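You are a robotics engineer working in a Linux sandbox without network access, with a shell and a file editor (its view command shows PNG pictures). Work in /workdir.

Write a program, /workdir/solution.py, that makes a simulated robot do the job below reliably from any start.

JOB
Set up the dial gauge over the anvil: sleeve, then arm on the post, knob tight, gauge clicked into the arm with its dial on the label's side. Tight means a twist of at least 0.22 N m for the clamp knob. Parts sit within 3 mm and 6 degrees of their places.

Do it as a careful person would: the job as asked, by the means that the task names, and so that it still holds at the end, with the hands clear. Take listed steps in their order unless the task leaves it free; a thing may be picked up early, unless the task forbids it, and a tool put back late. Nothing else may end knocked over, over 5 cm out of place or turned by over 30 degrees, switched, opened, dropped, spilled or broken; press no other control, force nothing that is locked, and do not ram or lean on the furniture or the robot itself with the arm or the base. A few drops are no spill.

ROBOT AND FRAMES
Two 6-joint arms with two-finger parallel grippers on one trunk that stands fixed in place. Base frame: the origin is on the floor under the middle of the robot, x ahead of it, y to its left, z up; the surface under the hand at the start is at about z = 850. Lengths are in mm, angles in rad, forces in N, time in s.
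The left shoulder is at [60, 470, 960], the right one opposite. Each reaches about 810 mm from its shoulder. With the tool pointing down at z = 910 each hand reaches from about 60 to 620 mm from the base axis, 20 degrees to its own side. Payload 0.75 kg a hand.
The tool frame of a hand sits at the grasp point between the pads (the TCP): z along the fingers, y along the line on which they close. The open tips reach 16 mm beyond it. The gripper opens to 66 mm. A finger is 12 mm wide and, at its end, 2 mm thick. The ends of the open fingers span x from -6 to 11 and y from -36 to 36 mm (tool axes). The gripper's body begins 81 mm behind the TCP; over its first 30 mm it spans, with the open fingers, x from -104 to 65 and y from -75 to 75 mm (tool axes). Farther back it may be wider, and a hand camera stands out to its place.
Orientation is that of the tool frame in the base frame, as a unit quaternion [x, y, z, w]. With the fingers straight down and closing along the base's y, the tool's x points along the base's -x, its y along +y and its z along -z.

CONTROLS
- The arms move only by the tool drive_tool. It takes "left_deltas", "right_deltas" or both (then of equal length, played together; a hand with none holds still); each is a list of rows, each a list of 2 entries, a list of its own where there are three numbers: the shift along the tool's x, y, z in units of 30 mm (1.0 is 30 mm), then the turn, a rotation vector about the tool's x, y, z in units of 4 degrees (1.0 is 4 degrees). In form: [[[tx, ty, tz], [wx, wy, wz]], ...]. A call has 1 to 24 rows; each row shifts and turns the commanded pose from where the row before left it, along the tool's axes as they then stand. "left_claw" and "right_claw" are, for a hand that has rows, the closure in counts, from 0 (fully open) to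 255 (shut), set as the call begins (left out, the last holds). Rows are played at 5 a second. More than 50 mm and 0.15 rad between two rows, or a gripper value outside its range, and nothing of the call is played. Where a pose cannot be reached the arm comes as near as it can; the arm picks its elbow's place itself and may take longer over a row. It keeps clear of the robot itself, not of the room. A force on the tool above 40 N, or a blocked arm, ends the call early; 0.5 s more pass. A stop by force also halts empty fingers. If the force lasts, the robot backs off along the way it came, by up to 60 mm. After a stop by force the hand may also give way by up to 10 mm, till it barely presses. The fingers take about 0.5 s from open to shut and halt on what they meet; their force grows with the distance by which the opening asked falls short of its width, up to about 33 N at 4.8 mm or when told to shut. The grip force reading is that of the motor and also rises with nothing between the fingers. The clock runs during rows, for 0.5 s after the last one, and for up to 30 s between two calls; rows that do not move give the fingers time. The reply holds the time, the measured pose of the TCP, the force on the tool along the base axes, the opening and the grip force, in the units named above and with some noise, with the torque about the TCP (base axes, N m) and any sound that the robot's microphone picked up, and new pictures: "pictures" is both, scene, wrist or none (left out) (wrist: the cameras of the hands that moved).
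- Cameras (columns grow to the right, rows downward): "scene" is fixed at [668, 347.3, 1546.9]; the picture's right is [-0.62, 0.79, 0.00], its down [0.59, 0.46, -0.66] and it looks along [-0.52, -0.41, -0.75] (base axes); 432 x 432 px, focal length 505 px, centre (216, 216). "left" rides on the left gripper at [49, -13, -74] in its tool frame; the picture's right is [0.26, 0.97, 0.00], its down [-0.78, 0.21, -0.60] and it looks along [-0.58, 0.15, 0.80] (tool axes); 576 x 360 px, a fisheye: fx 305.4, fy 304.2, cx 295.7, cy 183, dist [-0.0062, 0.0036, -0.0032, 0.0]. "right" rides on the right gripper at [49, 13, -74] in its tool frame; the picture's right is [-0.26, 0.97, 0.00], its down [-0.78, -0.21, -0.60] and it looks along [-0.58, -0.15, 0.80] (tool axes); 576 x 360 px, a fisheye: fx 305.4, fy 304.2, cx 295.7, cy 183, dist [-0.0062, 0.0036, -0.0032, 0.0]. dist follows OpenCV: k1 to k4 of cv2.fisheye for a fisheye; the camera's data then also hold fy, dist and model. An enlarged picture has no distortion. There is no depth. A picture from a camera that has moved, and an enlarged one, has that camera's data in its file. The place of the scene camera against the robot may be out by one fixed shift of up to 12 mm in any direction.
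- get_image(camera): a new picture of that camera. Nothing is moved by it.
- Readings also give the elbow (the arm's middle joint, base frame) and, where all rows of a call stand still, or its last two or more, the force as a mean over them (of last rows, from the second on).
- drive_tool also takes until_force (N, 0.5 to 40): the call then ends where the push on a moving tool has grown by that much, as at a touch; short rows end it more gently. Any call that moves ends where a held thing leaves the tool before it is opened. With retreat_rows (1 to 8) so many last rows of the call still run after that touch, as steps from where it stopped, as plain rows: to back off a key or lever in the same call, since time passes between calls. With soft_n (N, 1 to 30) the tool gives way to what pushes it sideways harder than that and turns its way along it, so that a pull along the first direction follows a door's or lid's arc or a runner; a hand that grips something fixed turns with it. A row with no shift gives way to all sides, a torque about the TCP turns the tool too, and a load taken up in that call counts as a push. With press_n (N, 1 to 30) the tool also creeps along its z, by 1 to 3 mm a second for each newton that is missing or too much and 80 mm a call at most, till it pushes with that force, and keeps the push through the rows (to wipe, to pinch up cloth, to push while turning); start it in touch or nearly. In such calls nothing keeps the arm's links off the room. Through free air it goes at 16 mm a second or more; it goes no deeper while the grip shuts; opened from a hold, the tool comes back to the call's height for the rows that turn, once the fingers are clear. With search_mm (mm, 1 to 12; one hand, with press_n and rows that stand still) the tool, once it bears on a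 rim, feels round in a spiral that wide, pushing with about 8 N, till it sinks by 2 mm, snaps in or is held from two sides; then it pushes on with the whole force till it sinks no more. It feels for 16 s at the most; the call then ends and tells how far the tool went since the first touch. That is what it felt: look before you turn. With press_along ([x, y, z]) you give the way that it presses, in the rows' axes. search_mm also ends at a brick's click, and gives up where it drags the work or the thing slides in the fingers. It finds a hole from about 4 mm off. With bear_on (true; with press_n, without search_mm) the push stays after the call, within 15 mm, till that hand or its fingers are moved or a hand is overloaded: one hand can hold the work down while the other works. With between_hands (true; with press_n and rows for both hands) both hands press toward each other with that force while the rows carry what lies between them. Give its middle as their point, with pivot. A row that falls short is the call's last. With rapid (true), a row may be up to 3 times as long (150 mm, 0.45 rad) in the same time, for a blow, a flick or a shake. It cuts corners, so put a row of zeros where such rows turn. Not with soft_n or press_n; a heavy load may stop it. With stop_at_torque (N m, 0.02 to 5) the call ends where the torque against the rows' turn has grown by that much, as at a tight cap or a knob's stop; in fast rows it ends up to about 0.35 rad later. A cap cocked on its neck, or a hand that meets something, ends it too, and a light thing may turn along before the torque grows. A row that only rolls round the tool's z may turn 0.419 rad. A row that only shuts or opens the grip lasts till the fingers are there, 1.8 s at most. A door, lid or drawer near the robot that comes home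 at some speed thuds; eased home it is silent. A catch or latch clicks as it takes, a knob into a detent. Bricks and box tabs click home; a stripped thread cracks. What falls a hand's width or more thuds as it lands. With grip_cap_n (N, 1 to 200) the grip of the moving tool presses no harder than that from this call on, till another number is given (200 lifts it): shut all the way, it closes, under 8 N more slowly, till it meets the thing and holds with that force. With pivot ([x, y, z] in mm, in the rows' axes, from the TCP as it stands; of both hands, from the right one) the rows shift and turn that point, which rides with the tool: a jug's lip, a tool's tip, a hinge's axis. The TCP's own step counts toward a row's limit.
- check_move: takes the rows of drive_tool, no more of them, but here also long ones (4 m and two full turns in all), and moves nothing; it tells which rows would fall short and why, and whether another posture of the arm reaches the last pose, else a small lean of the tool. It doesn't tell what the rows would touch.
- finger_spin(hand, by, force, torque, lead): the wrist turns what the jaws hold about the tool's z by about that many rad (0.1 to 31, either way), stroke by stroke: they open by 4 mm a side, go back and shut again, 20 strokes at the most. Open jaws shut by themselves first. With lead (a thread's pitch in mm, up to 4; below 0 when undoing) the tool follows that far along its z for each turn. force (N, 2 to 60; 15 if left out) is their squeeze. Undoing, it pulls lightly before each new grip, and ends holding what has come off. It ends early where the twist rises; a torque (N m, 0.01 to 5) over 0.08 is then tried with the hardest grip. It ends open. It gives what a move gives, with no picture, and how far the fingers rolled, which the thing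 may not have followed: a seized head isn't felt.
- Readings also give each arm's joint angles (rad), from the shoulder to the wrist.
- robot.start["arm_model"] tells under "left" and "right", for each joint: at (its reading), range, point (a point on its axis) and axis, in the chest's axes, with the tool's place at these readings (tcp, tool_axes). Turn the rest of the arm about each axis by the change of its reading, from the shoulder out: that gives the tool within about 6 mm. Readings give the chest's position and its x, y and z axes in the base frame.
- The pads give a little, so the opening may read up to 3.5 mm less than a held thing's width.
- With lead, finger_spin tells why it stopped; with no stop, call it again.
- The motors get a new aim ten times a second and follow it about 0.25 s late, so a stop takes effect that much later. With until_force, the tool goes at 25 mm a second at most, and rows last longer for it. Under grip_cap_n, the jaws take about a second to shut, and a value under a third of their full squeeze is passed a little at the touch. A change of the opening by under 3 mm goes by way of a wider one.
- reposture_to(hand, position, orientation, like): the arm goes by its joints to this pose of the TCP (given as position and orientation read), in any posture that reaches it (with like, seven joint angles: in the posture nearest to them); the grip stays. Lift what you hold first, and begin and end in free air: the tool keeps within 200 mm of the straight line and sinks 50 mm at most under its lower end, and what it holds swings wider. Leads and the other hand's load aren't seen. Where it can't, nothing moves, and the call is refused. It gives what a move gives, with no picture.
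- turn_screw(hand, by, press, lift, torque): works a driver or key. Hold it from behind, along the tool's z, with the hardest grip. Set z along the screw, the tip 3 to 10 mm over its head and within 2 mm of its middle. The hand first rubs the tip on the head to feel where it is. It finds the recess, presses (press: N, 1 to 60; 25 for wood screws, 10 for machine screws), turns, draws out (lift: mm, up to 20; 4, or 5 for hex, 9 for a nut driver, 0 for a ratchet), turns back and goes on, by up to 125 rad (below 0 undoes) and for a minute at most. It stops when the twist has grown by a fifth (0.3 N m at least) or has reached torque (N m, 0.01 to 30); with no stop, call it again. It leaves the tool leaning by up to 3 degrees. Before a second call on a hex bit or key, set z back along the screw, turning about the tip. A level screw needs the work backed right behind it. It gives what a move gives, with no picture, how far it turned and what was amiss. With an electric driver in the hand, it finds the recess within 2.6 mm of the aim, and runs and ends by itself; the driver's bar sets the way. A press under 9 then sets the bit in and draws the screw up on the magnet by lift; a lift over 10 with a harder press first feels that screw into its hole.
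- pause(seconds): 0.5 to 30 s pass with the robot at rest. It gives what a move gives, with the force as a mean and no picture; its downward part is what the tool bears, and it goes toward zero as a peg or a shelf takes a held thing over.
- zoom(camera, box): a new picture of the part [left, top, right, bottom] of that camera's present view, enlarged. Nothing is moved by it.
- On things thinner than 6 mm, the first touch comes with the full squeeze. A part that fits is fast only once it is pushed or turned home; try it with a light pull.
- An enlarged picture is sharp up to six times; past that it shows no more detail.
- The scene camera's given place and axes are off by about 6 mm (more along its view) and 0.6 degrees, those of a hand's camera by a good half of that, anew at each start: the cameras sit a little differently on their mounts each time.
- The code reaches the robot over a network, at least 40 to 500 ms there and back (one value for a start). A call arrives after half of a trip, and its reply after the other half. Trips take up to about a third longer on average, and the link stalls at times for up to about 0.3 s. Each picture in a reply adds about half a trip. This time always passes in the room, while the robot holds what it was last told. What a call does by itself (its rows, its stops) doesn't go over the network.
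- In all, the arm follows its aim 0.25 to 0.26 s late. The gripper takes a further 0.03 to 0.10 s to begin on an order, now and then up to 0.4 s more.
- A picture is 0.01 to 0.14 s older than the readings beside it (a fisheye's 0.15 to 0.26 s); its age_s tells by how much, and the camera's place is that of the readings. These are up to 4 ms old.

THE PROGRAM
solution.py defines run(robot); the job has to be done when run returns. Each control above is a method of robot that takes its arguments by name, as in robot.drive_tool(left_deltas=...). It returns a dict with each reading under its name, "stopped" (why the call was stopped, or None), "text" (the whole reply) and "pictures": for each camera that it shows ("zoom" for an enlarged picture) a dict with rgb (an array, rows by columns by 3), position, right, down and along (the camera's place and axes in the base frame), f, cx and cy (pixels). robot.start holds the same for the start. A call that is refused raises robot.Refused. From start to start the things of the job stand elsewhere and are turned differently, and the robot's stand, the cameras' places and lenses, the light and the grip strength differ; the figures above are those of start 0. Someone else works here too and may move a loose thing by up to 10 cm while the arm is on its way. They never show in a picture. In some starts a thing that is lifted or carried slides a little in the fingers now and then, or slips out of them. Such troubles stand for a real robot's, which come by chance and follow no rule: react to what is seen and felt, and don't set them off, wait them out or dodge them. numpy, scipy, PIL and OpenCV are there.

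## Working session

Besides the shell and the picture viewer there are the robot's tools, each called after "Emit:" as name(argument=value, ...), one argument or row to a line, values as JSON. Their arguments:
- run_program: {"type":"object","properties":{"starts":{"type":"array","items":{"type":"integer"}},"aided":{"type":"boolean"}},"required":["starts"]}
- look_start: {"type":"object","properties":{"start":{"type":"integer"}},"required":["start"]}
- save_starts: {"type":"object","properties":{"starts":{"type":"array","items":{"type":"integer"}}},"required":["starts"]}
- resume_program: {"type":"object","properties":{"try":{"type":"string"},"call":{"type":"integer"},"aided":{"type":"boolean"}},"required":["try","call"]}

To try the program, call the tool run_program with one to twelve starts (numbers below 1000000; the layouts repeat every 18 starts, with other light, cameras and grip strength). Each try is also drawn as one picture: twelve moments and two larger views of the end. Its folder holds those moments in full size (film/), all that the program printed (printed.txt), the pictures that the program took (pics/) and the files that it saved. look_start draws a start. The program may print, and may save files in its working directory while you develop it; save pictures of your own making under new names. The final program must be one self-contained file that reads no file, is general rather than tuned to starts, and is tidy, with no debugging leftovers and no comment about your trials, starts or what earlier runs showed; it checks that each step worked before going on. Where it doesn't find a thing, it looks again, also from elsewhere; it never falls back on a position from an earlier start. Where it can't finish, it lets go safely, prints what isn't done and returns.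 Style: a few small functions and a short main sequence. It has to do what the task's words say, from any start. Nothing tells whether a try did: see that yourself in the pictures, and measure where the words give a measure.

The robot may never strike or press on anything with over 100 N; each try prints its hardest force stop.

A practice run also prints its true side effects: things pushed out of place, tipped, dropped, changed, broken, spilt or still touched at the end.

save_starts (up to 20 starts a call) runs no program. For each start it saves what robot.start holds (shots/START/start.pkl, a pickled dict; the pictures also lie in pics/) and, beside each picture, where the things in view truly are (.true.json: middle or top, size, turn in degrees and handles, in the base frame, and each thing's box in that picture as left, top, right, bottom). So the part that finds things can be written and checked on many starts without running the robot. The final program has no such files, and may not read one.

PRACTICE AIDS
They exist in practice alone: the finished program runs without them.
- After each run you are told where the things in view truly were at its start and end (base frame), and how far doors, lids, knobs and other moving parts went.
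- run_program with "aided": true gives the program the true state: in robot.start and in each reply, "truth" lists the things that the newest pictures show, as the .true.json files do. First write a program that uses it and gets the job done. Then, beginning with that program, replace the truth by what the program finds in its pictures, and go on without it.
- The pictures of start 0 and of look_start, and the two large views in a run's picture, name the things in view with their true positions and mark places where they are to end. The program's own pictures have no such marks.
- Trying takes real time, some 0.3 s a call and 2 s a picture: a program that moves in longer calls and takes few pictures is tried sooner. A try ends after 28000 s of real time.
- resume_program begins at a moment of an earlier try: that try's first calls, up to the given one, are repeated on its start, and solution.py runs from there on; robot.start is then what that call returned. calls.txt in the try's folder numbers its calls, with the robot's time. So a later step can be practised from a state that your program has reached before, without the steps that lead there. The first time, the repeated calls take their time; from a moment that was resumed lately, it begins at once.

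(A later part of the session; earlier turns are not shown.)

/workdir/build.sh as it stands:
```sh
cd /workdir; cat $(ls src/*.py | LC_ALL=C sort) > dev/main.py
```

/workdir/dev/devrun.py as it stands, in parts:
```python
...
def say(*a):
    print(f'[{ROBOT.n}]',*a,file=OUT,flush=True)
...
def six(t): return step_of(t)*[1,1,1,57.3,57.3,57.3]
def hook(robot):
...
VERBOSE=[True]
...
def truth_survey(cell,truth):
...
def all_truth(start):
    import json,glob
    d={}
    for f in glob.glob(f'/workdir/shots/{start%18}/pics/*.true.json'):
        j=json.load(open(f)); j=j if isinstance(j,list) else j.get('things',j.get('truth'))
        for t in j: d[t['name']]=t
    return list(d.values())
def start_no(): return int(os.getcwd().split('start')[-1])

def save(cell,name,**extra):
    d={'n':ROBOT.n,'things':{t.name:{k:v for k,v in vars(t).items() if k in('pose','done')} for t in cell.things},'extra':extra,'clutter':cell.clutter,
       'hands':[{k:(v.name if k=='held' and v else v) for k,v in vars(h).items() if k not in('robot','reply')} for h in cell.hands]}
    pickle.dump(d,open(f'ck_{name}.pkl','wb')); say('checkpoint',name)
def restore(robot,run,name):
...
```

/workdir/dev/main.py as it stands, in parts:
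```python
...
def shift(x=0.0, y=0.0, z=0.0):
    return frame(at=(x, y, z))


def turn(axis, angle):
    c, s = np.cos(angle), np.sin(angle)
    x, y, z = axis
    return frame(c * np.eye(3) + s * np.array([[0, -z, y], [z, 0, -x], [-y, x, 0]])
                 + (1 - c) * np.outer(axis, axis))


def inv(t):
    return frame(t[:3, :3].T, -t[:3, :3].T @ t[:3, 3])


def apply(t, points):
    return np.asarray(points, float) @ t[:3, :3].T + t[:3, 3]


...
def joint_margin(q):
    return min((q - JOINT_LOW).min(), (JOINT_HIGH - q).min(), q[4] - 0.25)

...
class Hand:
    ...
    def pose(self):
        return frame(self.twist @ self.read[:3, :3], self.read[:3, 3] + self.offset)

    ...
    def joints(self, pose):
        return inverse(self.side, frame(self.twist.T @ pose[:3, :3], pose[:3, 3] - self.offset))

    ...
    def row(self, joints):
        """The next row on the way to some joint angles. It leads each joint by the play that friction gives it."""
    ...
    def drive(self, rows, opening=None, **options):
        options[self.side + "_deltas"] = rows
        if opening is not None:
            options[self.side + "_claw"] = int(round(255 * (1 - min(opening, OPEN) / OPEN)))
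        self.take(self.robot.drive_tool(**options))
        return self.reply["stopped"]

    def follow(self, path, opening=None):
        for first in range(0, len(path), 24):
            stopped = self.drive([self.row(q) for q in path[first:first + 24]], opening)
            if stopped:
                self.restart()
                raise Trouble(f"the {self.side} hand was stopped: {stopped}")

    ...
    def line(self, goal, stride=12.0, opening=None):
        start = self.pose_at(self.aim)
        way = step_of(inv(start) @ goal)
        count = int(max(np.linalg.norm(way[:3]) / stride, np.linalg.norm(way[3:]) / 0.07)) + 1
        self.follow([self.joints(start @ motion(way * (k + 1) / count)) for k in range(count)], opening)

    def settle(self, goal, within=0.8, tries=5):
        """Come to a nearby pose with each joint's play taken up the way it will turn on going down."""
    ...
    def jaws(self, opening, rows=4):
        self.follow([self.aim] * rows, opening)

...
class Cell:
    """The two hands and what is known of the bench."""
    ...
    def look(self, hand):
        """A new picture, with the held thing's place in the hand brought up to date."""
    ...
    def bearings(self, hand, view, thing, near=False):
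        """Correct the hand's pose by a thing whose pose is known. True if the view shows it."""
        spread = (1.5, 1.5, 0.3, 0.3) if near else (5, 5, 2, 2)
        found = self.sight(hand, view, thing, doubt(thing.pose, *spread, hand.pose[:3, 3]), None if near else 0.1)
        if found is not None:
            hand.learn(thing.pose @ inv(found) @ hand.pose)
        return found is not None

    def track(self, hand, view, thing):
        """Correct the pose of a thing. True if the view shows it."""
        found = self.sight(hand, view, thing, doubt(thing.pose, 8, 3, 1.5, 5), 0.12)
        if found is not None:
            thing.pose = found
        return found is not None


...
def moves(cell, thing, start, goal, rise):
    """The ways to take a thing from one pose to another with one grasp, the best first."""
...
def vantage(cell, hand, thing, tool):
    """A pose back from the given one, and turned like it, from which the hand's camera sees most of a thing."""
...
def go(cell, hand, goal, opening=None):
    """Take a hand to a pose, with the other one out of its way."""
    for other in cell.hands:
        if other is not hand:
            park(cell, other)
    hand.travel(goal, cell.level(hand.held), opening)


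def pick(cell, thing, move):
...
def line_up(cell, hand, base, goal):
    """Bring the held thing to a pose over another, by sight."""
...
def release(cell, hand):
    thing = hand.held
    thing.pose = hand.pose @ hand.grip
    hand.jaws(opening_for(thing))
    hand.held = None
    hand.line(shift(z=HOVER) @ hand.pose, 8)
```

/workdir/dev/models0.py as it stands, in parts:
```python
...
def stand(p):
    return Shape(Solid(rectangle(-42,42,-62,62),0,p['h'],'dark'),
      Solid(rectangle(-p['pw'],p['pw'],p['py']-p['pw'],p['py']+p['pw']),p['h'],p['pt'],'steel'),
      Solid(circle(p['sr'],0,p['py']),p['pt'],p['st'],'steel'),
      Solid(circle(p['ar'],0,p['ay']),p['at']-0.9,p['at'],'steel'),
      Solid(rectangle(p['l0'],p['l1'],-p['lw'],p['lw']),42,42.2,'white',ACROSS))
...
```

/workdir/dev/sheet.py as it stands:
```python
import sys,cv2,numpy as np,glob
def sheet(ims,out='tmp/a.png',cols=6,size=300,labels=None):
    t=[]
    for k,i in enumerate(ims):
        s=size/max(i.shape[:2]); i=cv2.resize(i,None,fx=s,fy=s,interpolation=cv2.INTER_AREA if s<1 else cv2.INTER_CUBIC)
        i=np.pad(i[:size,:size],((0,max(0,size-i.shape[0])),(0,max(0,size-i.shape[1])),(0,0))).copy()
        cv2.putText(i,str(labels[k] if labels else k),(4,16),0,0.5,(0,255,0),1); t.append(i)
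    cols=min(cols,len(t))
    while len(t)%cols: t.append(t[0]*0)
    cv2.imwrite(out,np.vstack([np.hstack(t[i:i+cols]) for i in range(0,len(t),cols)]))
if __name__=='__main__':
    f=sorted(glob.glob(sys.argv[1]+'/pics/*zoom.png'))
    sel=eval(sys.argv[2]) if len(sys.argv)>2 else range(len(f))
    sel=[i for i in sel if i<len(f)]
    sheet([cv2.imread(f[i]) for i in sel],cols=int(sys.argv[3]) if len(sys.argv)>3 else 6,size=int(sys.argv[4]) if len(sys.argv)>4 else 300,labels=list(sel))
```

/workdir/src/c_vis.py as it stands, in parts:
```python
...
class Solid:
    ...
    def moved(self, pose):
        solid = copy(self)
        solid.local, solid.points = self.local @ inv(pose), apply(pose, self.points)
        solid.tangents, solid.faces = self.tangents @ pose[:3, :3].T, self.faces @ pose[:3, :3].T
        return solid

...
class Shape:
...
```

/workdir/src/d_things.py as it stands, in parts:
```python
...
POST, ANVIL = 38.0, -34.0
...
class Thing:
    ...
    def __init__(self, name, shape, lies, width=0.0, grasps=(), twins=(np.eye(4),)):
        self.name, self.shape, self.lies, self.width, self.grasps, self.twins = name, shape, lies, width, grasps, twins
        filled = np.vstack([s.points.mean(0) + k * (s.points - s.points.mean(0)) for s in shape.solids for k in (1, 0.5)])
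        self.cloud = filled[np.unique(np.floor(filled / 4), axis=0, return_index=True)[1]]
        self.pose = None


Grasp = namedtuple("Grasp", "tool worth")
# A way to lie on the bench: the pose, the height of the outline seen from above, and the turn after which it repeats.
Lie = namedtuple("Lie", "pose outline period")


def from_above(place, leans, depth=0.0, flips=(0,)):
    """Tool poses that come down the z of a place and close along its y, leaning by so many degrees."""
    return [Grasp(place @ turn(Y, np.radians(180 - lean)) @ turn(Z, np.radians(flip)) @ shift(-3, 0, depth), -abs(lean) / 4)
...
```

```bash
cd /workdir && cat dev/rig0.py | head -80; cat dev/models0.py | head -60; cat dev/ovs.py; cat shots/5/pics/*scene.true.json | head -c 3000; tail -30 runs/013*/out.txt
```

```text
import pickle, numpy as np
from kin import *
class Log:
    """dev wrapper: records all calls"""
    def __init__(s,robot):
        s.robot=robot; s.start=robot.start; s.Refused=robot.Refused; s.f=open('log.pkl','wb'); pickle.dump(('start',{},robot.start),s.f); s.n=0
    def note(s,k,v): pickle.dump((k,v,None),s.f); s.f.flush()
    def __getattr__(s,n):
        def call(**k):
            r=getattr(s.robot,n)(**k); s.n+=1
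            pickle.dump((n,k,r),s.f); s.f.flush(); return r
        return call
def load(path):
    out=[]
    with open(path,'rb') as f:
        while True:
            try: out.append(pickle.load(f))
            except EOFError: return out
def read_pose(r,side):
    return frame(Rotation.from_quat(r[side+'_orientation']).as_matrix(),r[side+'_position'])
class Hand:
    def __init__(s,robot,side):
        s.robot,s.side=robot,side; s.r=robot.start; s.cmd=read_pose(s.r,side)
    @property
    def pose(s): return read_pose(s.r,s.side)
    def play(s,poses,claw=None,**k):
        for i in range(0,len(poses),24):
            rows=[]
            for p in poses[i:i+24]:
                d=step_of(inv(s.cmd)@p); rows.append([(d[:3]/30).tolist(),(d[3:]/np.radians(4)).tolist()]); s.cmd=p
            a={s.side+'_deltas':rows}
            if claw is not None: a[s.side+'_claw']=claw
            s.r=s.robot.drive_tool(**a,**k)
            if s.r['stopped']:
                s.cmd=s.pose; return s.r['stopped']
    def swing(s,goal,claw=None,hold=2):
        a,b=inverse(s.side,s.cmd),inverse(s.side,goal)
        assert joint_margin(s.side,goal)>0,(s.side,b)
        n=1
        while True:
            ps=[forward(s.side,a+(b-a)*t) for t in np.linspace(0,1,n+1)]
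            d=np.array([step_of(inv(p)@q) for p,q in zip(ps,ps[1:])])
            if np.linalg.norm(d[:,:3],axis=1).max()<30 and np.linalg.norm(d[:,3:],axis=1).max()<0.13: break
            n+=1
        return s.play(ps[1:]+[goal]*hold,claw)
    def line(s,goal,step=15,claw=None,hold=1,**k):
        d=step_of(inv(s.cmd)@goal); n=int(max(np.linalg.norm(d[:3])/step,np.linalg.norm(d[3:])/0.1))+1
        return s.play([s.cmd@motion(d*t) for t in np.linspace(0,1,n+1)[1:]]+[goal]*hold,claw,**k)
def down(p,yaw=0,tilt=0):
    """tool down at p; tool -x along yaw; tilt>0 leans the fingers toward yaw"""
    return frame(at=p)@turn(Z,yaw)@turn(Y,np.pi-tilt)
def fisheye_px(side,pose,pts):
    sg=1 if side=='left' else -1
    R=np.array([[0.26*sg,0.97,0],[-0.78,0.21*sg,-0.6],[-0.58,0.15*sg,0.8]])
    d=(apply(inv(pose),pts)-[49,-13*sg,-74])@R.T
    rr=np.hypot(d[:,0],d[:,1]); th=np.arctan2(rr,d[:,2])
    return d[:,:2]*(th/np.maximum(rr,1e-9))[:,None]*305+[295.7,183]
def zoom_at(h,c,rad):
    pts=np.array(c)+rad*np.r_[np.eye(3),-np.eye(3)]
    u=fisheye_px(h.side,h.pose,pts); lo=u.min(0)-15; hi=u.max(0)+15
    box=[int(np.clip(lo[0],0,570)),int(np.clip(lo[1],0,350)),int(np.clip(hi[0],6,576)),int(np.clip(hi[1],6,360))]
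    h.r=h.robot.zoom(camera=h.side,box=box); return h.r['pictures']['zoom']
from vis import *
ACROSS=turn(Y,-np.pi/2)  # prism axis z -> -x
def stand(p):
    return Shape(Solid(rectangle(-42,42,-62,62),0,p['h'],'dark'),
      Solid(rectangle(-p['pw'],p['pw'],p['py']-p['pw'],p['py']+p['pw']),p['h'],p['pt'],'steel'),
      Solid(circle(p['sr'],0,p['py']),p['pt'],p['st'],'steel'),
      Solid(circle(p['ar'],0,p['ay']),p['at']-0.9,p['at'],'steel'),
      Solid(rectangle(p['l0'],p['l1'],-p['lw'],p['lw']),42,42.2,'white',ACROSS))
def arm(p):
    return Shape(Solid(rectangle(-p['b0'],p['b1'],-16,16),0,p['H'],'blue',hole=rectangle(-p['q'],p['q'],-p['q'],p['q']),chamfer=p['c']),Solid(rectangle(p['b1'],99-p['b0'],-p['w'],p['w']),p['h0'],p['h'],'blue',hole=circle(p['rh'],p['d'])),
      Solid(circle(p['r1'],p['d']),p['h'],p['h']+.1,'yellow',hole=circle(p['r0'],p['d'])))
def sleeve(p):
    return Shape(Solid(circle(17),0,p['h'],'yellow',hole=circle(p['r']),chamfer=p['c']))
def knob(p):
    return Shape(Solid(circle(17,lobes=7,depth=p['d']),p['h0'],p['h1'],'dark'),Solid(circle(p['r']),0,p['h0'],'dark'))
def gauge(p):
    # origin dial centre on the stem axis, z up (stem down), dial toward -x
    return Shape(Solid(circle(p['rb']),-p['back'],p['bz'],'steel',ACROSS),Solid(circle(28),p['bz'],p['f'],'dark',ACROSS),Solid(circle(p['rd']),p['f'],p['f']+.2,'white',ACROSS),
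      Solid(circle(p['rc']),-p['c'],-26,'steel'),Solid(circle(4),-p['s'],-p['c'],'steel'),Solid(circle(p['rp']),-p['t'],-p['s'],'steel'),Solid(circle(p['rt']),26,p['top'],'steel'))
def rest(p):
    return Shape(Solid(rectangle(-32,32,-32,32),0,52,'wood'),Solid(circle(p['r']),52,52.1,'hole'))
M={'gauge stand':(stand,dict(h=36.1,pw=8.6,py=37,pt=91,sr=4,st=104.1,ar=16,ay=-33,at=42,l0=8,l1=26,lw=46.1)),
 'gauge arm':(arm,dict(b0=16,b1=30,w=10.7,h=17,h0=0,H=18,q=9,c=1.6,rh=4.2,r1=8.5,r0=5.6,d=70)),
 'height sleeve':(sleeve,dict(h=34.7,r=12.5,c=1.5)),
 'clamp knob':(knob,dict(d=2.5,h0=13,h1=26,r=11)),
 'dial gauge':(gauge,dict(rb=27,back=10,bz=7,f=11,rd=25,rc=7,c=32,s=54.2,rp=2,t=77,rt=4,top=34)),
 'gauge rest':(rest,dict(r=4.5))}
def true_pose(t):
    n=t['name']; c=np.array(t['centre']); y=np.radians(t['yaw'])
    if n=='gauge stand': return frame(at=c-[0,0,52])@turn(Z,y+np.pi/2)
    if n=='gauge arm': return frame(at=c-[0,0,9])@turn(Z,y)@shift(-33.5)
    if n=='dial gauge':
        if t['tilt']<30: return frame(at=c)@turn(Z,y+np.pi/2)@shift(z=21.5)
        if t['tilt']<85 or abs(c[2]-861)<.6: return frame(at=c)@turn(Z,y+np.pi/2)@turn(Y,-np.radians(t['tilt']))@shift(z=21.5)
        return frame(at=c)@turn(Z,y+np.pi/2)@turn(Y,np.pi/2)@shift(z=21.5)
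    return frame(at=[c[0],c[1],850])@turn(Z,y)
import sys,glob,cv2; sys.path.insert(0,'/workdir/dev')
from sheet import sheet
f=sorted(glob.glob(glob.glob('/workdir/runs/'+sys.argv[1]+'*')[0]+'/ov/*.jpg')); n=[int(x.split('/')[-1][:-4]) for x in f]
sel=eval(sys.argv[2]) if len(sys.argv)>2 else n
k=[i for i,x in enumerate(n) if x in sel]
sheet([cv2.imread(f[i]) for i in k],out='/workdir/tmp/a.png',cols=int(sys.argv[3]) if len(sys.argv)>3 else 4,size=int(sys.argv[4]) if len(sys.argv)>4 else 450,labels=[n[i] for i in k])
{"time_s": 0.0, "things": [{"name": "height sleeve", "centre": [363.0, 151.0, 867.0], "size": [34.0, 34.0, 35.0], "yaw": 100.0, "tilt": 0, "foot_top_z": [850.0, 885.0], "box": [53, 317, 77, 347]}, {"name": "gauge arm", "centre": [303.0, 33.0, 859.0], "size": [99.0, 32.0, 18.0], "yaw": -72.0, "tilt": 0, "foot_top_z": [850.0, 868.0], "box": [120, 288, 160, 338]}, {"name": "clamp knob", "centre": [421.0, 159.0, 863.0], "size": [34.0, 34.0, 27.0], "yaw": 174.0, "tilt": 0, "foot_top_z": [850.0, 877.0], "box": [29, 308, 50, 330]}, {"name": "dial gauge", "centre": [242.0, -93.0, 860.0], "size": [56.0, 21.0, 111.0], "yaw": 98.0, "tilt": 90, "foot_top_z": [850.0, 871.0], "box": [189, 277, 241, 307]}, {"name": "gauge rest", "centre": [390.0, -120.0, 876.0], "size": [64.0, 64.0, 52.0], "yaw": -90.0, "tilt": 0, "foot_top_z": [850.0, 902.0], "box": [142, 219, 188, 267]}, {"name": "gauge stand", "centre": [405.0, 15.0, 902.0], "size": [124.0, 84.0, 105.0], "yaw": -90.0, "tilt": 0, "foot_top_z": [850.0, 955.0], "box": [68, 244, 150, 313]}, {"name": "parts scale tare button", "centre": [514.0, 145.0, 869.0], "handles": [[514.0, 145.0, 871.0]], "moves": "slides", "axis": [0.0, 0.0, -1.0], "now": -0.0, "shut_open": [0.0, 2.0], "box": [10, 285, 21, 293]}, {"name": "lot card",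 "centre": [535.0, 35.0, 851.0], "size": [127.0, 76.0, 2.0], "yaw": -86.0, "tilt": 0, "foot_top_z": [849.0, 853.0], "box": [21, 241, 96, 286]}, {"name": "gap gauge", "centre": [550.0, 348.0, 882.0], "size": [50.0, 44.0, 5.0], "yaw": -82.0, "tilt": 0, "foot_top_z": [880.0, 885.0]}, {"name": "parts scale", "centre": [600.0, 200.0, 859.0], "size": [170.0, 220.0, 18.0], "yaw": -90.0, "tilt": 0, "foot_top_z": [850.0, 868.0], "box": [0, 260, 33, 312]}, {"name": "granite surface plate", "centre": [550.0, 380.0, 865.0], "size": [150.0, 100.0, 30.0], "yaw": -90.0, "tilt": 0, "foot_top_z": [850.0, 880.0]}, {"name": "ink pad", "centre": [600.0, -100.0, 858.0], "size": [110.0, 144.0, 16.0], "yaw": -90.0, "tilt": 0, "foot_top_z": [850.0, 866.0], "box": [51, 194, 131, 242]}, {"name": "gauge block", "centre": [547.0, 420.0, 884.0], "size": [35.0, 10.0, 9.0], "yaw": -87.0, "tilt": 0, "foot_top_z": [880.0, 889.0]}, {"name": "gauge block", "centre": [574.0, 420.0, 884.0], "size": [35.0, 20.0, 9.0], "yaw": -84.0, "tilt": 0, "foot_top_z": [880.0, 889.0]}, {"name": "short shim", "centre": [645.0, 364.0, 851.0], "size": [56.0, 5.0, 2.0], "yaw": -93.0, "tilt": 0, "foot_top_z": [850.0, 852.0]}]}[65] lined [-0.8 -0.2 21.5 -0.1  0.0 -0.0]
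[66] at 9 [-0.4 -0.5 17.7  0.3 -0.5 -0.0]
[67] at -2 [-1.7  0.4 15.7  0.8 -0.8  0.0]
[70]   see l stand 0.63 393 [-0.1  0.6 -0.2  0.2  0.0  0.1] 
[70]   see l arm 0.37 484 [ 1.1  8.6 -8.6  0.7  0.2 -2.4] REJECTED
[70] after [-1.7  0.4 15.7  0.8 -0.8  0.0]
[70] knob 7 [(-3.6, 'left'), (-6.9, 'left'), (-7.7, 'left'), (-9.3, 'left'), (-9.7, 'left')]
[73]   see l knob 0.81 110 [  2.9   4.7  -0.9   0.1   0.4 -13.1] 
[77]   see l knob 0.80 116 [-0.1 -0.5  0.3  0.4  0.1 -0.6] 
[82]   see l knob 0.85 96 [-0.8  0.0  0.4  0.2 -0.4 -0.2] 
[86]   see l knob 0.84 96 [-0.0 -0.0 -0.0  0.1 -0.1 -0.1] 
[86]   see l stand 0.64 353 [-0.3  2.2  1.3 -0.4  0.2  0.2] 
[86]   see l arm 0.55 345 [ 0.8  1.6  2.6 -0.0  0.4 -3.3] 
[86] arm [  1.7  36.2  76.2  -0.3   0.3 -93.3]
[88]   see l knob 0.83 100 [-0.0 -0.0  0.1 -0.2 -0.1  0.1] 
[88]   see l arm 0.48 209 [ 0.4  1.1  2.8  0.0 -0.0  0.1] 
[92]   see l knob 0.79 100 [ 0.0 -0.0 -0.0  0.1  0.0 -0.1] 
[92]   see l arm 0.50 190 [-0.5 -0.8  1.8 -0.0  0.0  0.0] 
[92] lined [ 0.8 -0.2 17.2  0.1  0.2 -0.1]
[93]    drive l 3  [405.6  53.2 981.9] err [ 0.0 -0.5  2.7] F [ 12.2 -14.5   3.7] T [0.1, 0.02, -0.08] w 32.1  
[93] at 10 [-0.5 -0.3 12.7  0.0  0.2  0.0]
[94]    drive l 2  [405.6  53.0 978.5] err [ 0.0 -0.7  2.3] F [ 11.2 -14.3   3.1] T [0.1, 0.02, -0.09] w 32.1  
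[94] at 7 [-0.7 -0.4  9.3  0.0  0.2  0.0]
[95]    drive l 2  [405.7  52.9 975.2] err [ 0.1 -0.8  2.0] F [ 12.2 -13.8   2.1] T [0.12, 0.01, -0.08] w 32.1  
[95] at 4 [-0.7 -0.5  6.0  0.0  0.2  0.0]
[96]   see l knob 0.73 100 [-0.0  0.0 -0.0 -0.0 -0.1 -0.0] 
[96]   see l arm 0.53 160 [-0.4 -0.3  1.0 -0.1  0.0  0.3] 
[96] seen [-0.1 -0.8  5.3  0.0  0.1 -0.4] tool [  -0.6    0.3 -100.0] [ -51.4   40.1   44.5    1.2   93.1 -109.0]
[97]    drive l 1  [405.9  53.3 974.6] err [-0.1 -0.8  2.3] F [ 10.9 -12.7   3.7] T [0.12, 0.02, -0.05] w 32.1  
[97] checkpoint knob
```

View /workdir/start0/pics/000_scene.png

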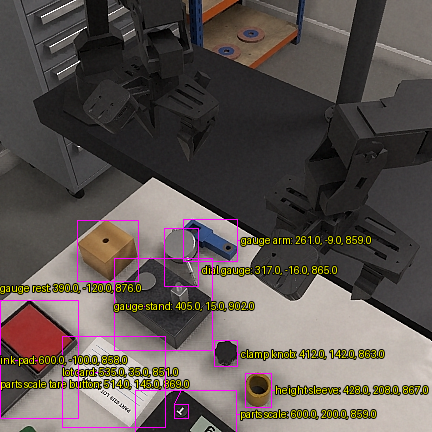

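```bash
cd /workdir && python3 - <<'E'
import re
p='src/d_things.py'; s=open(p).read()
s=s.replace('''        self.pose = None


Grasp''','''        self.pose = None

    def join(self, part):
        """From now on the part counts as a piece of this thing."""
        place, part.pose = inv(self.pose) @ part.pose, None
        self.shape = Shape(*self.shape.solids, *(solid.moved(place) for solid in part.shape.solids))
        self.cloud = np.vstack([self.cloud, apply(place, part.cloud)])


Grasp''')
open(p,'w').write(s)
p='dev/devrun.py'; s=open(p).read()
s=s.replace("if k in('pose','done')","if k in('pose','done','shape','cloud')")
open(p,'w').write(s)
E
sh build.sh
cat > solution.py <<'E'
import sys; sys.path.insert(0,'/workdir/dev')
import devrun
from devrun import *
def run(robot):
    robot=hook(robot); cell=Cell(robot); VERBOSE[0]=False
    truth_survey(cell,all_truth(start_no()))
    S=cell.stand.pose; base=cell.stand
    for thing,goal,mouth in [(cell.sleeve,S@shift(0,POST,39),52),(cell.arm,S@shift(0,POST,74)@turn(Z,-np.pi/2),17),(cell.knob,S@shift(0,POST,92),13)]:
        ms=moves(cell,thing,thing.pose,goal,mouth+20); say(thing.name,len(ms),[(float(round(m.merit,1)),m.hand.side) for m in ms[:5]])
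        m=ms[0]; h=m.hand; pick(cell,thing,m)
        go(cell,h,vantage(cell,h,cell.stand,shift(z=mouth)@m.goal@inv(h.grip))); v=cell.look(h); cell.bearings(h,v,cell.stand)
        h.line(shift(z=mouth+22)@m.goal@inv(h.grip)); cell.bearings(h,cell.look(h),base,near=True)
        for attempt in range(3):
            line_up(cell,h,base,shift(z=mouth+4)@m.goal); say('lined',six(inv(m.goal)@thing.pose))
            if thing is cell.knob: break
            h.line(shift(z=mouth-12)@m.goal@inv(h.grip),3); at=six(inv(m.goal)@h.pose@h.grip); say('at',at)
            if at[2]<mouth-4: break
            h.line(shift(z=mouth+8)@m.goal@inv(h.grip),5); cell.bearings(h,cell.look(h),base,near=True)
        else: return
        if thing is cell.knob: break
        h.line(shift(z=-3)@m.goal@inv(h.grip),4); say('at',six(inv(m.goal)@h.pose@h.grip))
        release(cell,h); v=cell.look(h); cell.bearings(h,v,cell.stand,near=True); cell.track(h,v,thing); say('after',six(inv(m.goal)@thing.pose)); thing.pose=m.goal; cell.stand.join(thing)
    VERBOSE[0]=True
    for z in (mouth-3,mouth-6,mouth-9):
        h.line(shift(z=z)@m.goal@inv(h.grip),2); say('at',z,six(inv(m.goal)@h.pose@h.grip))
    cell.bearings(h,cell.look(h),base,near=True); say('seen',six(inv(m.goal)@thing.pose),'tool',h.pose[:3,2]*100,np.degrees(h.aim))
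    h.jaws(0,1); save(cell,'knob',goal=m.goal)
E
```

```text
(no output)
```

Emit:
run_program(
  starts=[5,2],
  aided=true,
)

```text
start 5: the program crashed; ended at 46 s after 18 calls; force stops 0; side effects: none; picture: runs/014_start5/film.png
truly, at the start (base frame, mm): height sleeve middle [363.0, 151.0, 867.0], turned 100.0 degrees; gauge arm middle [303.0, 33.0, 859.0], turned -72.0 degrees; clamp knob middle [421.0, 159.0, 863.0], turned 174.0 degrees; dial gauge middle [242.0, -93.0, 860.0], turned 98.0 degrees; gauge rest middle [390.0, -120.0, 876.0], turned -90.0 degrees; gauge stand middle [405.0, 15.0, 902.0], turned -90.0 degrees; parts scale tare button middle [514.0, 145.0, 869.0], slid to -0.0 (shut 0.0, open 2.0); lot card middle [535.0, 35.0, 851.0], turned -86.0 degrees; gap gauge middle [550.0, 348.0, 882.0], turned -82.0 degrees; parts scale middle [600.0, 200.0, 859.0], turned -90.0 degrees; granite surface plate middle [550.0, 380.0, 865.0], turned -90.0 degrees; ink pad middle [600.0, -100.0, 858.0], turned -90.0 degrees; gauge block middle [547.0, 420.0, 884.0], turned -87.0 degrees; gauge block middle [574.0, 420.0, 884.0], turned -84.0 degrees; short shim middle [645.0, 364.0, 851.0], turned -93.0 degrees
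truly, at the end (base frame, mm): height sleeve middle [400.0, 229.0, 867.0], turned 99.0 degrees; gauge arm middle [303.0, 33.0, 859.0], turned -72.0 degrees; clamp knob middle [421.0, 159.0, 863.0], turned 174.0 degrees; dial gauge middle [242.0, -93.0, 860.0], turned 98.0 degrees; gauge stand middle [405.0, 15.0, 902.0], turned -90.0 degrees; parts scale tare button middle [514.0, 145.0, 869.0], slid to -0.0 (shut 0.0, open 2.0); lot card middle [535.0, 35.0, 851.0], turned -86.0 degrees; parts scale middle [600.0, 200.0, 859.0], turned -90.0 degrees; gauge rest middle [390.0, -120.0, 876.0], turned -90.0 degrees; gap gauge middle [550.0, 348.0, 882.0], turned -82.0 degrees; granite surface plate middle [550.0, 380.0, 865.0], turned -90.0 degrees; gauge block middle [547.0, 420.0, 884.0], turned -87.0 degrees; ink pad middle [600.0, -100.0, 858.0], turned -90.0 degrees; gauge block middle [574.0, 420.0, 884.0], turned -84.0 degrees; sponge middle [700.0, 30.0, 866.0]; short shim middle [645.0, 364.0, 851.0], turned -93.0 degrees
truly, parts that move: parts scale tare button slides from 0 (shut) to 2 (open) mm: -0 at the start, -0 to -0 on the way, -0 at the end
Traceback (most recent call last):
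  File "solution.py", line 10, in run
    m=ms[0]; h=m.hand; pick(cell,thing,m)
                       ~~~~^^^^^^^^^^^^^^
  File "/workdir/dev/main.py", line 778, in pick
    raise Trouble(f"the {thing.name} is not where it was")
main.Trouble: the sleeve is not where it was

start 2: the program ran to its end; ended at 191 s after 117 calls; force stops 0; side effects: gauge knob is still touched; picture: runs/014_start2/film.png
truly, at the start (base frame, mm): height sleeve middle [304.0, 110.0, 867.0], turned -25.0 degrees; gauge arm middle [285.0, 21.0, 859.0], turned 20.0 degrees; clamp knob middle [261.0, -82.0, 863.0], turned -175.0 degrees; dial gauge middle [330.0, -111.0, 860.0], turned -179.0 degrees; gauge stand middle [405.0, -85.0, 902.0], turned -90.0 degrees; gauge rest middle [390.0, -220.0, 876.0], turned -90.0 degrees; parts scale tare button middle [514.0, 45.0, 869.0], slid to -0.0 (shut 0.0, open 2.0); lot card middle [535.0, -65.0, 851.0], turned -86.0 degrees; gap gauge middle [550.0, 248.0, 882.0], turned -82.0 degrees; parts scale middle [600.0, 100.0, 859.0], turned -90.0 degrees; granite surface plate middle [550.0, 280.0, 865.0], turned -90.0 degrees; ink pad middle [600.0, -200.0, 858.0], turned -90.0 degrees; gauge block middle [574.0, 320.0, 884.0], turned -84.0 degrees
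truly, at the end (base frame, mm): height sleeve middle [406.0, -47.0, 907.0], turned 15.0 degrees; gauge arm middle [405.0, -80.0, 933.0], turned -90.0 degrees; clamp knob middle [405.0, -47.0, 964.0], turned 178.0 degrees; dial gauge middle [330.0, -111.0, 860.0], turned -179.0 degrees; gauge stand middle [405.0, -85.0, 902.0], turned -90.0 degrees; parts scale tare button middle [514.0, 45.0, 869.0], slid to -0.0 (shut 0.0, open 2.0); lot card middle [535.0, -65.0, 851.0], turned -86.0 degrees; gauge rest middle [390.0, -220.0, 876.0], turned -90.0 degrees; ink pad middle [600.0, -200.0, 858.0], turned -90.0 degrees; parts scale middle [600.0, 100.0, 859.0], turned -90.0 degrees; sponge middle [700.0, -70.0, 866.0]; gap gauge middle [550.0, 248.0, 882.0], turned -82.0 degrees; gauge block middle [520.0, 320.0, 884.0], turned -90.0 degrees; granite surface plate middle [550.0, 280.0, 865.0], turned -90.0 degrees; gauge block middle [547.0, 320.0, 884.0], turned -87.0 degrees; gauge block middle [574.0, 320.0, 884.0], turned -84.0 degrees
truly, parts that move: parts scale tare button slides from 0 (shut) to 2 (open) mm: -0 at the start, -0 to -0 on the way, -0 at the end
```

```bash
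cd /workdir && cat runs/014_start2/out.txt; tail -3 runs/014_start2/calls.txt; python3 dev/ovs.py 014_start2 'n[-8:]' 4 400
```

```text
[7] mount left 0.8735202192120962 [-2.3 -0.6  3.7  0.1 -0.0  0.1]
[7]   see l stand 0.80 821 [ 1.2  1.5  1.1 -0.6  0.7  2.9] 
[7]   see l stand 0.80 797 [ 0.1 -0.0  0.3  0.0  0.0 -0.0] 
[7] hand [-1.3 -1.4 -1.4] [ 0.6 -0.7 -2.9]
[12] mount right 0.9260608909914302 [-0.4 -1.0 -4.9  0.0  0.0  0.2]
[12]   see r stand 0.84 786 [ 2.4  1.0 -1.7 -0.9 -0.8 -4.2] 
[12]   see r stand 0.85 783 [ 0.0  0.1  0.0 -0.0  0.0 -0.0] 
[12] hand [-2.3 -1.2  1.7] [0.9 0.8 4.2]
[12] sleeve 7 [(-4.8, 'right'), (-5.5, 'right'), (-6.5, 'left'), (-6.5, 'left'), (-6.5, 'right')]
[16]   see r sleeve 0.76 253 [-2.0 -1.3 -2.8  1.0  1.2 -0.0] 
[20]   see r sleeve 0.84 253 [ 0.5 -0.8 -0.7 -0.1  0.2  0.1] 
[25]   see r sleeve 0.74 240 [ 0.8 -0.4  1.8  0.1 -0.0 -0.0] 
[30]   see r sleeve 0.80 240 [ 0.2  3.4 -5.1  0.6  0.2 -0.1] 
[30]   see r stand 0.67 474 [-2.0 -1.1  0.0  0.2  1.6  0.3] 
[32]   see r sleeve 0.85 243 [ 0.0  0.0 -0.0 -0.0  0.1 -0.1] 
[32]   see r stand 0.90 304 [ 0.0  0.3 -0.3  0.0 -0.2  0.1] 
[37]   see r sleeve 0.86 242 [ 0.0  0.0  0.1 -0.2  0.0  0.1] 
[37]   see r stand 0.88 309 [-0.1 -0.5  0.3 -0.2  0.0  0.0] 
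[37] lined [ 0.5 -0.2 54.3 -0.1  0.3  0.2]
[38] at [-0.2 -0.7 40.3  0.3  0.5  0.1]
[39] at [ 0.3 -0.3  0.5  0.1  0.3 -0.0]
[42]   see r stand 0.87 435 [ 0.2 -0.2  0.7 -0.0 -0.1  0.0] 
[42]   see r sleeve 0.89 127 [-0.0 -0.0 -0.3  0.2 -0.3 -0.1] 
[42] after [ 0.7 -0.1  0.2  0.3 -0.1 -0.1]
[42] arm 10 [(-7.3, 'right'), (-7.3, 'right'), (-9.9, 'right'), (-10.8, 'right'), (-11.9, 'right')]
[45]   see r arm 0.79 511 [ 0.8 -0.3 -1.1  0.2 -1.3 -0.1] 
[50]   see r arm 0.78 509 [-0.7 -0.3 -2.0 -0.3 -0.2  0.0] 
[55]   see r arm 0.76 466 [ 0.2 -1.0  2.5  0.3 -0.1  1.0] 
[58]   see r arm 0.75 466 [-0.0  0.0  0.1  0.1 -0.5 -0.1] 
[58]   see r stand 0.76 488 [ 3.0 -0.2  0.4  0.3 -0.2 -0.3] 
[60]   see r arm 0.75 466 [-0.0 -0.1 -0.1 -0.1  0.6  0.0] 
[60]   see r stand 0.76 254 [-0.8  1.0 -1.8 -0.2  0.1 -0.1] 
[63]   see r arm 0.76 462 [-0.0  0.0  0.1  0.0 -0.2 -0.0] 
[63]   see r stand 0.74 225 [-0.4 -0.5  0.5 -0.2 -0.1  0.0] 
[63] lined [ 0.1  0.5 21.5  0.3  0.4 -0.1]
[64] at [-0.8 -0.7 16.0  0.7  1.2 -0.1]
[66]   see r arm 0.75 466 [ 0.0 -0.0 -0.0  0.0  0.1 -0.0] 
[66]   see r stand 0.75 248 [-0.2 -0.3  0.2 -0.1 -0.1 -0.0] 
[70]   see r arm 0.75 461 [-0.0 -0.0 -0.1 -0.0  0.1 -0.0] 
[70]   see r stand 0.81 231 [-0.0  0.8 -0.0 -0.1 -0.1 -0.0] 
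[70] lined [ 0.7  0.0 21.3 -0.1 -0.1  0.1]
[71] at [-0.6 -0.3 16.0  0.9  0.5  0.1]
[73]   see r arm 0.75 465 [ 0.0 -0.0  0.0  0.0 -0.2 -0.0] 
[73]   see r stand 0.76 236 [ 0.3 -0.4  0.3  0.0 -0.0 -0.0] 
[79]   see r arm 0.76 462 [ 0.0  0.0 -0.0  0.0  0.3 -0.0] 
[79]   see r stand 0.79 232 [-0.3  0.1 -0.3 -0.0 -0.1  0.0] 
[79] lined [ 0.6  0.3 21.5 -0.3  0.3  0.0]
[80] at [-0.3 -0.9 10.2  0.4  0.5  0.2]
[81] at [-0.4 -1.0  2.9  0.5  0.6 -0.0]
[84]   see r stand 0.83 310 [ 0.1  0.8  0.8  0.0 -0.2  0.0] 
[84]   see r arm 0.84 478 [ 0.7 -3.3 -0.5  3.0 -0.1  0.1] 
[84] after [-0.4 -0.2  3.0  0.6  3.6  0.1]
[84] knob 9 [(-6.9, 'right'), (-7.1, 'right'), (-8.1, 'right'), (-9.3, 'right'), (-9.7, 'right')]
[88]   see r knob 0.82 101 [ -1.1   0.5  -0.8   0.3   0.1 -11.9] 
[93]   see r knob 0.78 102 [-0.4 -1.6 -0.6  0.4 -0.1 -0.4] 
[99]   see r knob 0.79 90 [ 0.1  0.9  0.8  1.0 -0.0 -0.0] 
[102]   see r knob 0.83 90 [ 0.0 -0.0 -0.1  0.0 -0.3 -0.1] 
[102]   see r stand 0.75 577 [-0.8 -0.5 -0.9  0.7 -0.5  0.4] 
[104]   see r knob 0.82 90 [-0.0  0.0 -0.0  0.2 -0.1 -0.0] 
[104]   see r stand 0.66 597 [-0.7  0.6  1.9  0.2 -0.1 -0.1] 
[109]   see r knob 0.84 90 [-0.0  0.0 -0.1 -0.1  0.4 -0.1] 
[109]   see r stand 0.71 574 [ 0.8 -0.8 -1.6  0.1  0.1  0.1] 
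[112]   see r knob 0.79 90 [ 0.1 -0.0  0.1 -0.0 -0.2  0.2] 
[112]   see r stand 0.74 562 [-0.3 -0.2 -0.3  0.0  0.0  0.1] 
[112] lined [-0.5  0.5 17.2 -0.0  0.3  0.2]
[113]    drive r 4  [402.4 -45.7 976.1] err [0.0 0.6 0.1] F [ 8.9 13.2  2.2] T [-0.09, 0.01, 0.1] w 32.2  
[113] at 10 [ 0.1 -0.7 10.1 -0.2  0.1  0.1]
[114]    drive r 2  [402.0 -45.9 974.9] err [-0.4  0.4  1.9] F [ 9.3 13.9  4.0] T [-0.26, 0.26, 0.04] w 32.2  
[114] at 7 [ 0.5 -0.4  8.9 -0.3 -0.1  0.1]
[115]    drive r 2  [402.0 -46.0 974.9] err [-0.4  0.3  4.9] F [6.1 9.3 1.9] T [-0.57, 0.25, 0.05] w 32.2  
[115] at 4 [ 0.4 -0.4  8.9 -0.4  0.0  0.2]
[116]   see r knob 0.80 91 [ 0.1 -0.0  0.1  0.2 -0.3 -0.1] 
[116]   see r stand 0.71 537 [ 0.1 -0.0  0.2  0.1 -0.0  0.0] 
[116] seen [ 0.4 -0.1  8.7 -0.7  0.2  0.0] tool [ 16.4  -5.9 -98.5] [  54.7   39.9   47.6  -10.3   90.6 -106.8]
[117]    drive r 1  [401.9 -45.8 974.7] err [-0.4  0.4  4.9] F [5.2 8.8 1.8] T [-0.44, 0.22, 0.02] w 32.2  
[117] checkpoint knob
115 189.9 s drive_tool
116 190.0 s zoom
117 191.1 s drive_tool
```

View /workdir/tmp/a.png

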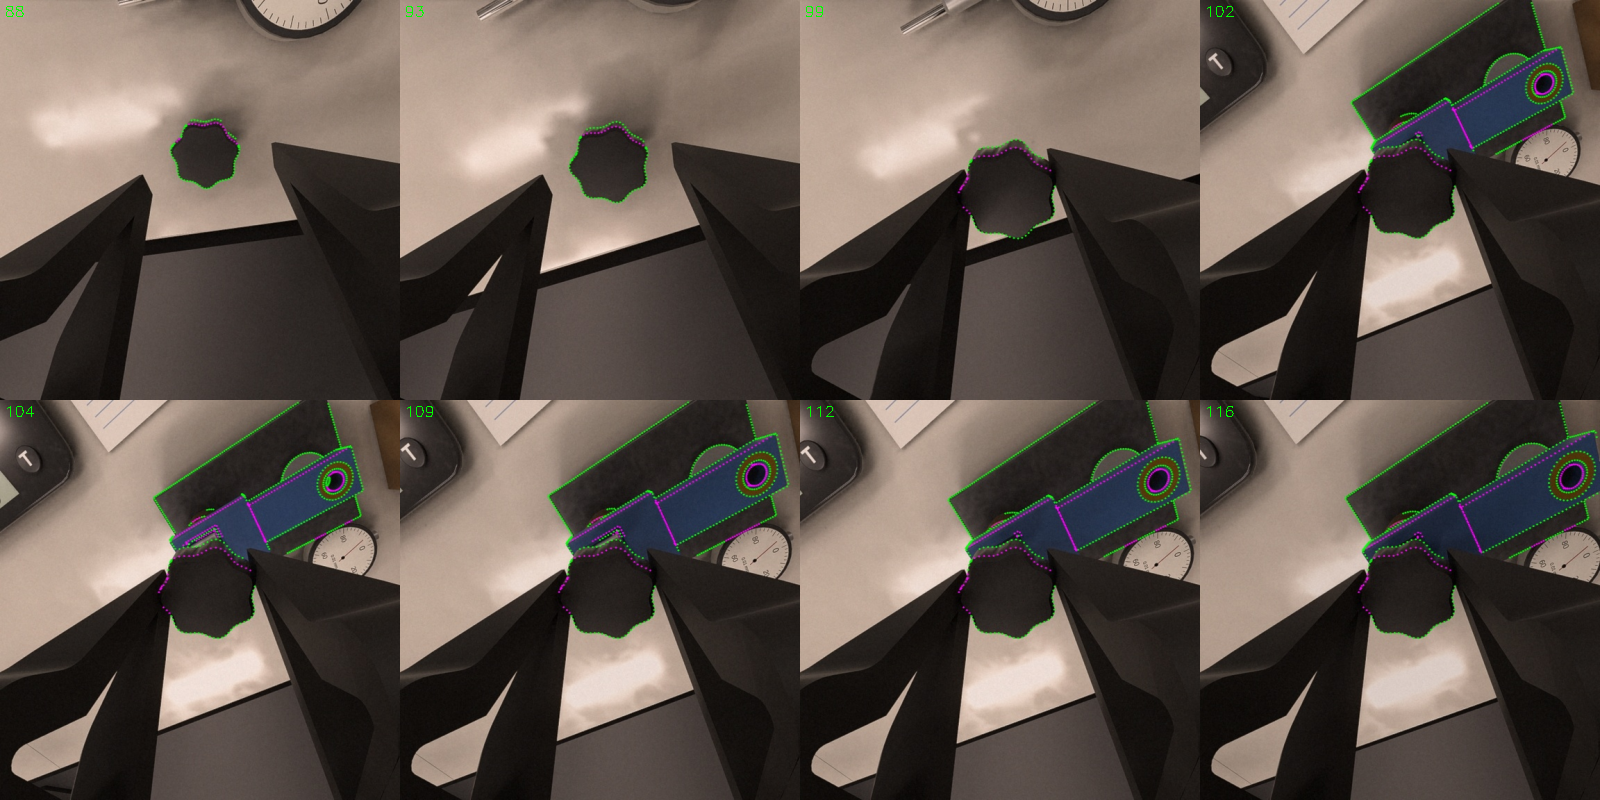

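```bash
cd /workdir && cat > solution.py <<'E'
import sys; sys.path.insert(0,'/workdir/dev')
import devrun
from devrun import *
def run(robot):
    robot=hook(robot); cell,ex=restore(robot,'014_start2','knob'); h=cell.hands[1]; goal=ex['goal']; K=cell.knob; S=cell.stand
    def truth():
        return [(t['name'][-5:],t['centre'],t['yaw'],t['tilt']) for t in h.reply.get('truth',[]) if t['name'] in('clamp knob','gauge stand','gauge arm')]
    z=8.7
    for k in range(-6,14):
        p=shift(z=z)@goal@turn(Z,-np.radians(20*k))@inv(h.grip); say(20*k,np.degrees(h.joints(p)),round(joint_margin(h.joints(p)),2))
    a=0
    while a<200:
        path=[h.joints(shift(z=z-3)@goal@turn(Z,-np.radians(a+d))@inv(h.grip)) for d in (5,10,15,20,20)]
        if joint_margin(path[-1])<0.02: break
        a+=20
        st=h.drive([h.row(q) for q in path],pictures='wrist'); say(a,six(inv(goal)@h.pose@h.grip),truth())
        if st: break
    cell.bearings(h,cell.look(h),S,near=True); say('seen',six(inv(goal)@K.pose))
    h.jaws(48); h.drive([h.row(h.aim)],pictures='wrist'); say(truth())
    save(cell,'k2',goal=goal)
E
```

```text
(no output)
```

Emit:
resume_program(
  try="014_start2",
  call=117,
  aided=true,
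)

```text
start 2: the program ran to its end; ended at 197 s after 5 calls; force stops 0; side effects: none; picture: runs/015_start2/film.png
truly, at the start (base frame, mm): height sleeve middle [304.0, 110.0, 867.0], turned -25.0 degrees; gauge arm middle [285.0, 21.0, 859.0], turned 20.0 degrees; clamp knob middle [261.0, -82.0, 863.0], turned -175.0 degrees; dial gauge middle [330.0, -111.0, 860.0], turned -179.0 degrees; gauge stand middle [405.0, -85.0, 902.0], turned -90.0 degrees; gauge rest middle [390.0, -220.0, 876.0], turned -90.0 degrees; parts scale tare button middle [514.0, 45.0, 869.0], slid to -0.0 (shut 0.0, open 2.0); lot card middle [535.0, -65.0, 851.0], turned -86.0 degrees; gap gauge middle [550.0, 248.0, 882.0], turned -82.0 degrees; parts scale middle [600.0, 100.0, 859.0], turned -90.0 degrees; granite surface plate middle [550.0, 280.0, 865.0], turned -90.0 degrees; ink pad middle [600.0, -200.0, 858.0], turned -90.0 degrees; gauge block middle [574.0, 320.0, 884.0], turned -84.0 degrees
truly, at the end (base frame, mm): height sleeve middle [406.0, -47.0, 907.0], turned 15.0 degrees; gauge arm middle [405.0, -80.0, 933.0], turned -90.0 degrees; clamp knob middle [405.0, -47.0, 964.0], turned 138.0 degrees; dial gauge middle [330.0, -111.0, 860.0], turned -179.0 degrees; gauge stand middle [405.0, -85.0, 902.0], turned -90.0 degrees; parts scale tare button middle [514.0, 45.0, 869.0], slid to -0.0 (shut 0.0, open 2.0); lot card middle [535.0, -65.0, 851.0], turned -86.0 degrees; gauge rest middle [390.0, -220.0, 876.0], turned -90.0 degrees; ink pad middle [600.0, -200.0, 858.0], turned -90.0 degrees; parts scale middle [600.0, 100.0, 859.0], turned -90.0 degrees; sponge middle [700.0, -70.0, 866.0]; gap gauge middle [550.0, 248.0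, 882.0], turned -82.0 degrees; gauge block middle [520.0, 320.0, 884.0], turned -90.0 degrees; granite surface plate middle [550.0, 280.0, 865.0], turned -90.0 degrees; gauge block middle [547.0, 320.0, 884.0], turned -87.0 degrees; gauge block middle [574.0, 320.0, 884.0], turned -84.0 degrees
truly, parts that move: parts scale tare button slides from 0 (shut) to 2 (open) mm: -0 at the start, -0 to -0 on the way, -0 at the end
```

```bash
cd /workdir && cat runs/015_start2/out.txt; cat runs/015_start2/calls.txt | tail
```

```text
[117] -120 [ 48.0  34.5  56.2   6.7  82.0 126.1] 0.58
[117] -100 [ 49.2  32.6  59.5   3.7  78.5 147.4] 0.38
[117] -80 [ 50.6  31.9  60.8   0.0  77.2 169.2] -0.0
[117] -60 [  52.1   32.3   60.1   -3.7   78.0 -168.9] 0.0
[117] -40 [  53.3   33.9   57.3   -6.9   81.0 -147.5] 0.38
[117] -20 [  54.2   36.6   52.6   -9.1   85.8 -126.9] 0.52
[117] 0 [  54.7   40.3   46.1  -10.2   92.0 -107.2] 0.4
[117] 20 [ 54.7  45.0  37.4 -10.2  99.3 -88.2] 0.25
[117] 40 [ 54.2  51.6  25.0  -9.3 108.2 -69.7] 0.04
[117] 60 [ 53.3  58.7  11.2  -7.4 117.4 -51.0] -0.2
[117] 80 [ 52.2  58.9  11.2  -4.3 118.9 -30.9] -0.2
[117] 100 [ 51.0  59.0  11.2  -0.7 119.5 -10.7] -0.2
[117] 120 [ 49.7  58.9  11.2   3.0 119.0   9.6] -0.2
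[117] 140 [ 48.6  58.7  11.2   6.2 117.7  29.7] -0.2
[117] 160 [ 47.7  54.4  19.5   8.4 111.4  49.0] -0.06
[117] 180 [ 47.1  46.5  34.5   9.4 101.2  67.3] 0.2
[117] 200 [46.9 41.4 43.9  9.6 93.6 86.2] 0.37
[117] 220 [ 47.2  37.5  51.0   8.7  87.1 105.7] 0.49
[117] 240 [ 48.0  34.5  56.2   6.7  82.0 126.1] 0.58
[117] 260 [ 49.2  32.6  59.5   3.7  78.5 147.4] 0.38
[118]    drive r 5 {'pictures': 'wrist'} [402.6 -44.8 974.6] err [-0.1  0.5  3.1] F [-10.7 -14.3  -2.3] T [0.45, -0.49, 0.1] w 32.2  
[118] 20 [  0.1  -0.6   8.8  -0.5   0.2 -20.3] [('e arm', [405.0, -80.0, 933.0], -90.0, 3), (' knob', [405.0, -47.0, 964.0], 158.0, 0), ('stand', [405.0, -85.0, 902.0], -90.0, 0)]
[119]    drive r 5 {'pictures': 'wrist'} [403.5 -43.8 974.6] err [0.1 0.8 3.1] F [ -8.8 -11.9   1.2] T [0.42, -0.48, 0.13] w 32.2  
[119] 40 [ -0.0  -1.0   8.8  -0.5   0.2 -40.1] [('e arm', [405.0, -80.0, 933.0], -90.0, 3), (' knob', [405.0, -47.0, 964.0], 138.0, 0), ('stand', [405.0, -85.0, 902.0], -90.0, 0)]
[120]   see r knob 0.77 92 [-0.1  0.1  0.0 -0.3 -0.1 -0.1] 
[120]   see r stand 0.87 264 [-0.1 -0.5  0.7 -0.1 -0.3 -0.4] 
[120] seen [  0.6  -0.7   7.8   0.1  -0.0 -40.0]
[121]    drive r 4  [404.4 -42.9 972.4] err [0.9 1.2 1.5] F [0.9 0.4 2.7] T [-0.11, 0.02, 0.06] w 48.3  
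[122]    drive r 1 {'pictures': 'wrist'} [404.4 -42.9 972.2] err [0.9 1.2 1.3] F [0.1 0.7 3.2] T [-0.08, 0.04, 0.05] w 48.3  
[122] [('e arm', [405.0, -80.0, 933.0], -90.0, 3), (' knob', [405.0, -47.0, 964.0], 138.0, 0), ('stand', [405.0, -85.0, 902.0], -90.0, 0)]
[122] checkpoint k2
113 188.0 s drive_tool
114 189.0 s drive_tool
115 189.9 s drive_tool
116 190.0 s zoom
117 191.1 s drive_tool
118 192.8 s drive_tool
119 194.4 s drive_tool
120 194.5 s zoom
121 196.4 s drive_tool
122 197.2 s drive_tool
```

```bash
cd /workdir && cat > solution.py <<'E'
import sys; sys.path.insert(0,'/workdir/dev')
import devrun
from devrun import *
def run(robot):
    robot=hook(robot); cell,ex=restore(robot,'015_start2','k2'); h=cell.hands[1]; goal=ex['goal']; K=cell.knob; S=cell.stand
    def truth():
        h.drive([h.row(h.aim)],pictures='wrist')
        return [(t['name'][-5:],t['centre'],t['yaw'],t['tilt']) for t in h.reply.get('truth',[]) if t['name'] in('clamp knob','gauge stand','gauge arm')]
    h.held=None; z=8.5; g=K.grasps[0].tool
    K.pose=shift(z=z)@goal@turn(Z,-np.radians(40))
    def tool(a,z): return shift(z=z)@goal@turn(Z,-np.radians(a))@g
    for k in range(-6,14,2): say(20*k,np.degrees(h.joints(tool(20*k,z))))
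    h.line(tool(0,z+25),6); cell.bearings(h,cell.look(h),S,near=True); h.settle(tool(0,z)); v=cell.look(h); cell.bearings(h,v,S,near=True); cell.track(h,v,K); say('knob',six(inv(goal)@K.pose))
    h.settle(tool(0,z))
    for rep in range(2):
      h.jaws(0); a=0
      while a<220:
        path=[h.joints(tool(a+d,z-2)) for d in np.r_[np.arange(6,56,6),55]]
        if joint_margin(path[-1])<0.02: break
        a+=55
        st=h.drive([h.row(q) for q in path],pictures='wrist'); say(a,six(inv(tool(a,z))@h.pose))
        if st: break
      h.jaws(48); say(truth())
      h.follow([h.joints(tool(d,z)) for d in np.arange(a,-1,-7)]); h.settle(tool(0,z))
      v=cell.look(h); cell.bearings(h,v,S,near=True); cell.track(h,v,K); say('knob',six(inv(goal)@K.pose)); z=K.pose[2,3]-goal[2,3]
    save(cell,'k3',goal=goal,z=z)
E
```

```text
(no output)
```

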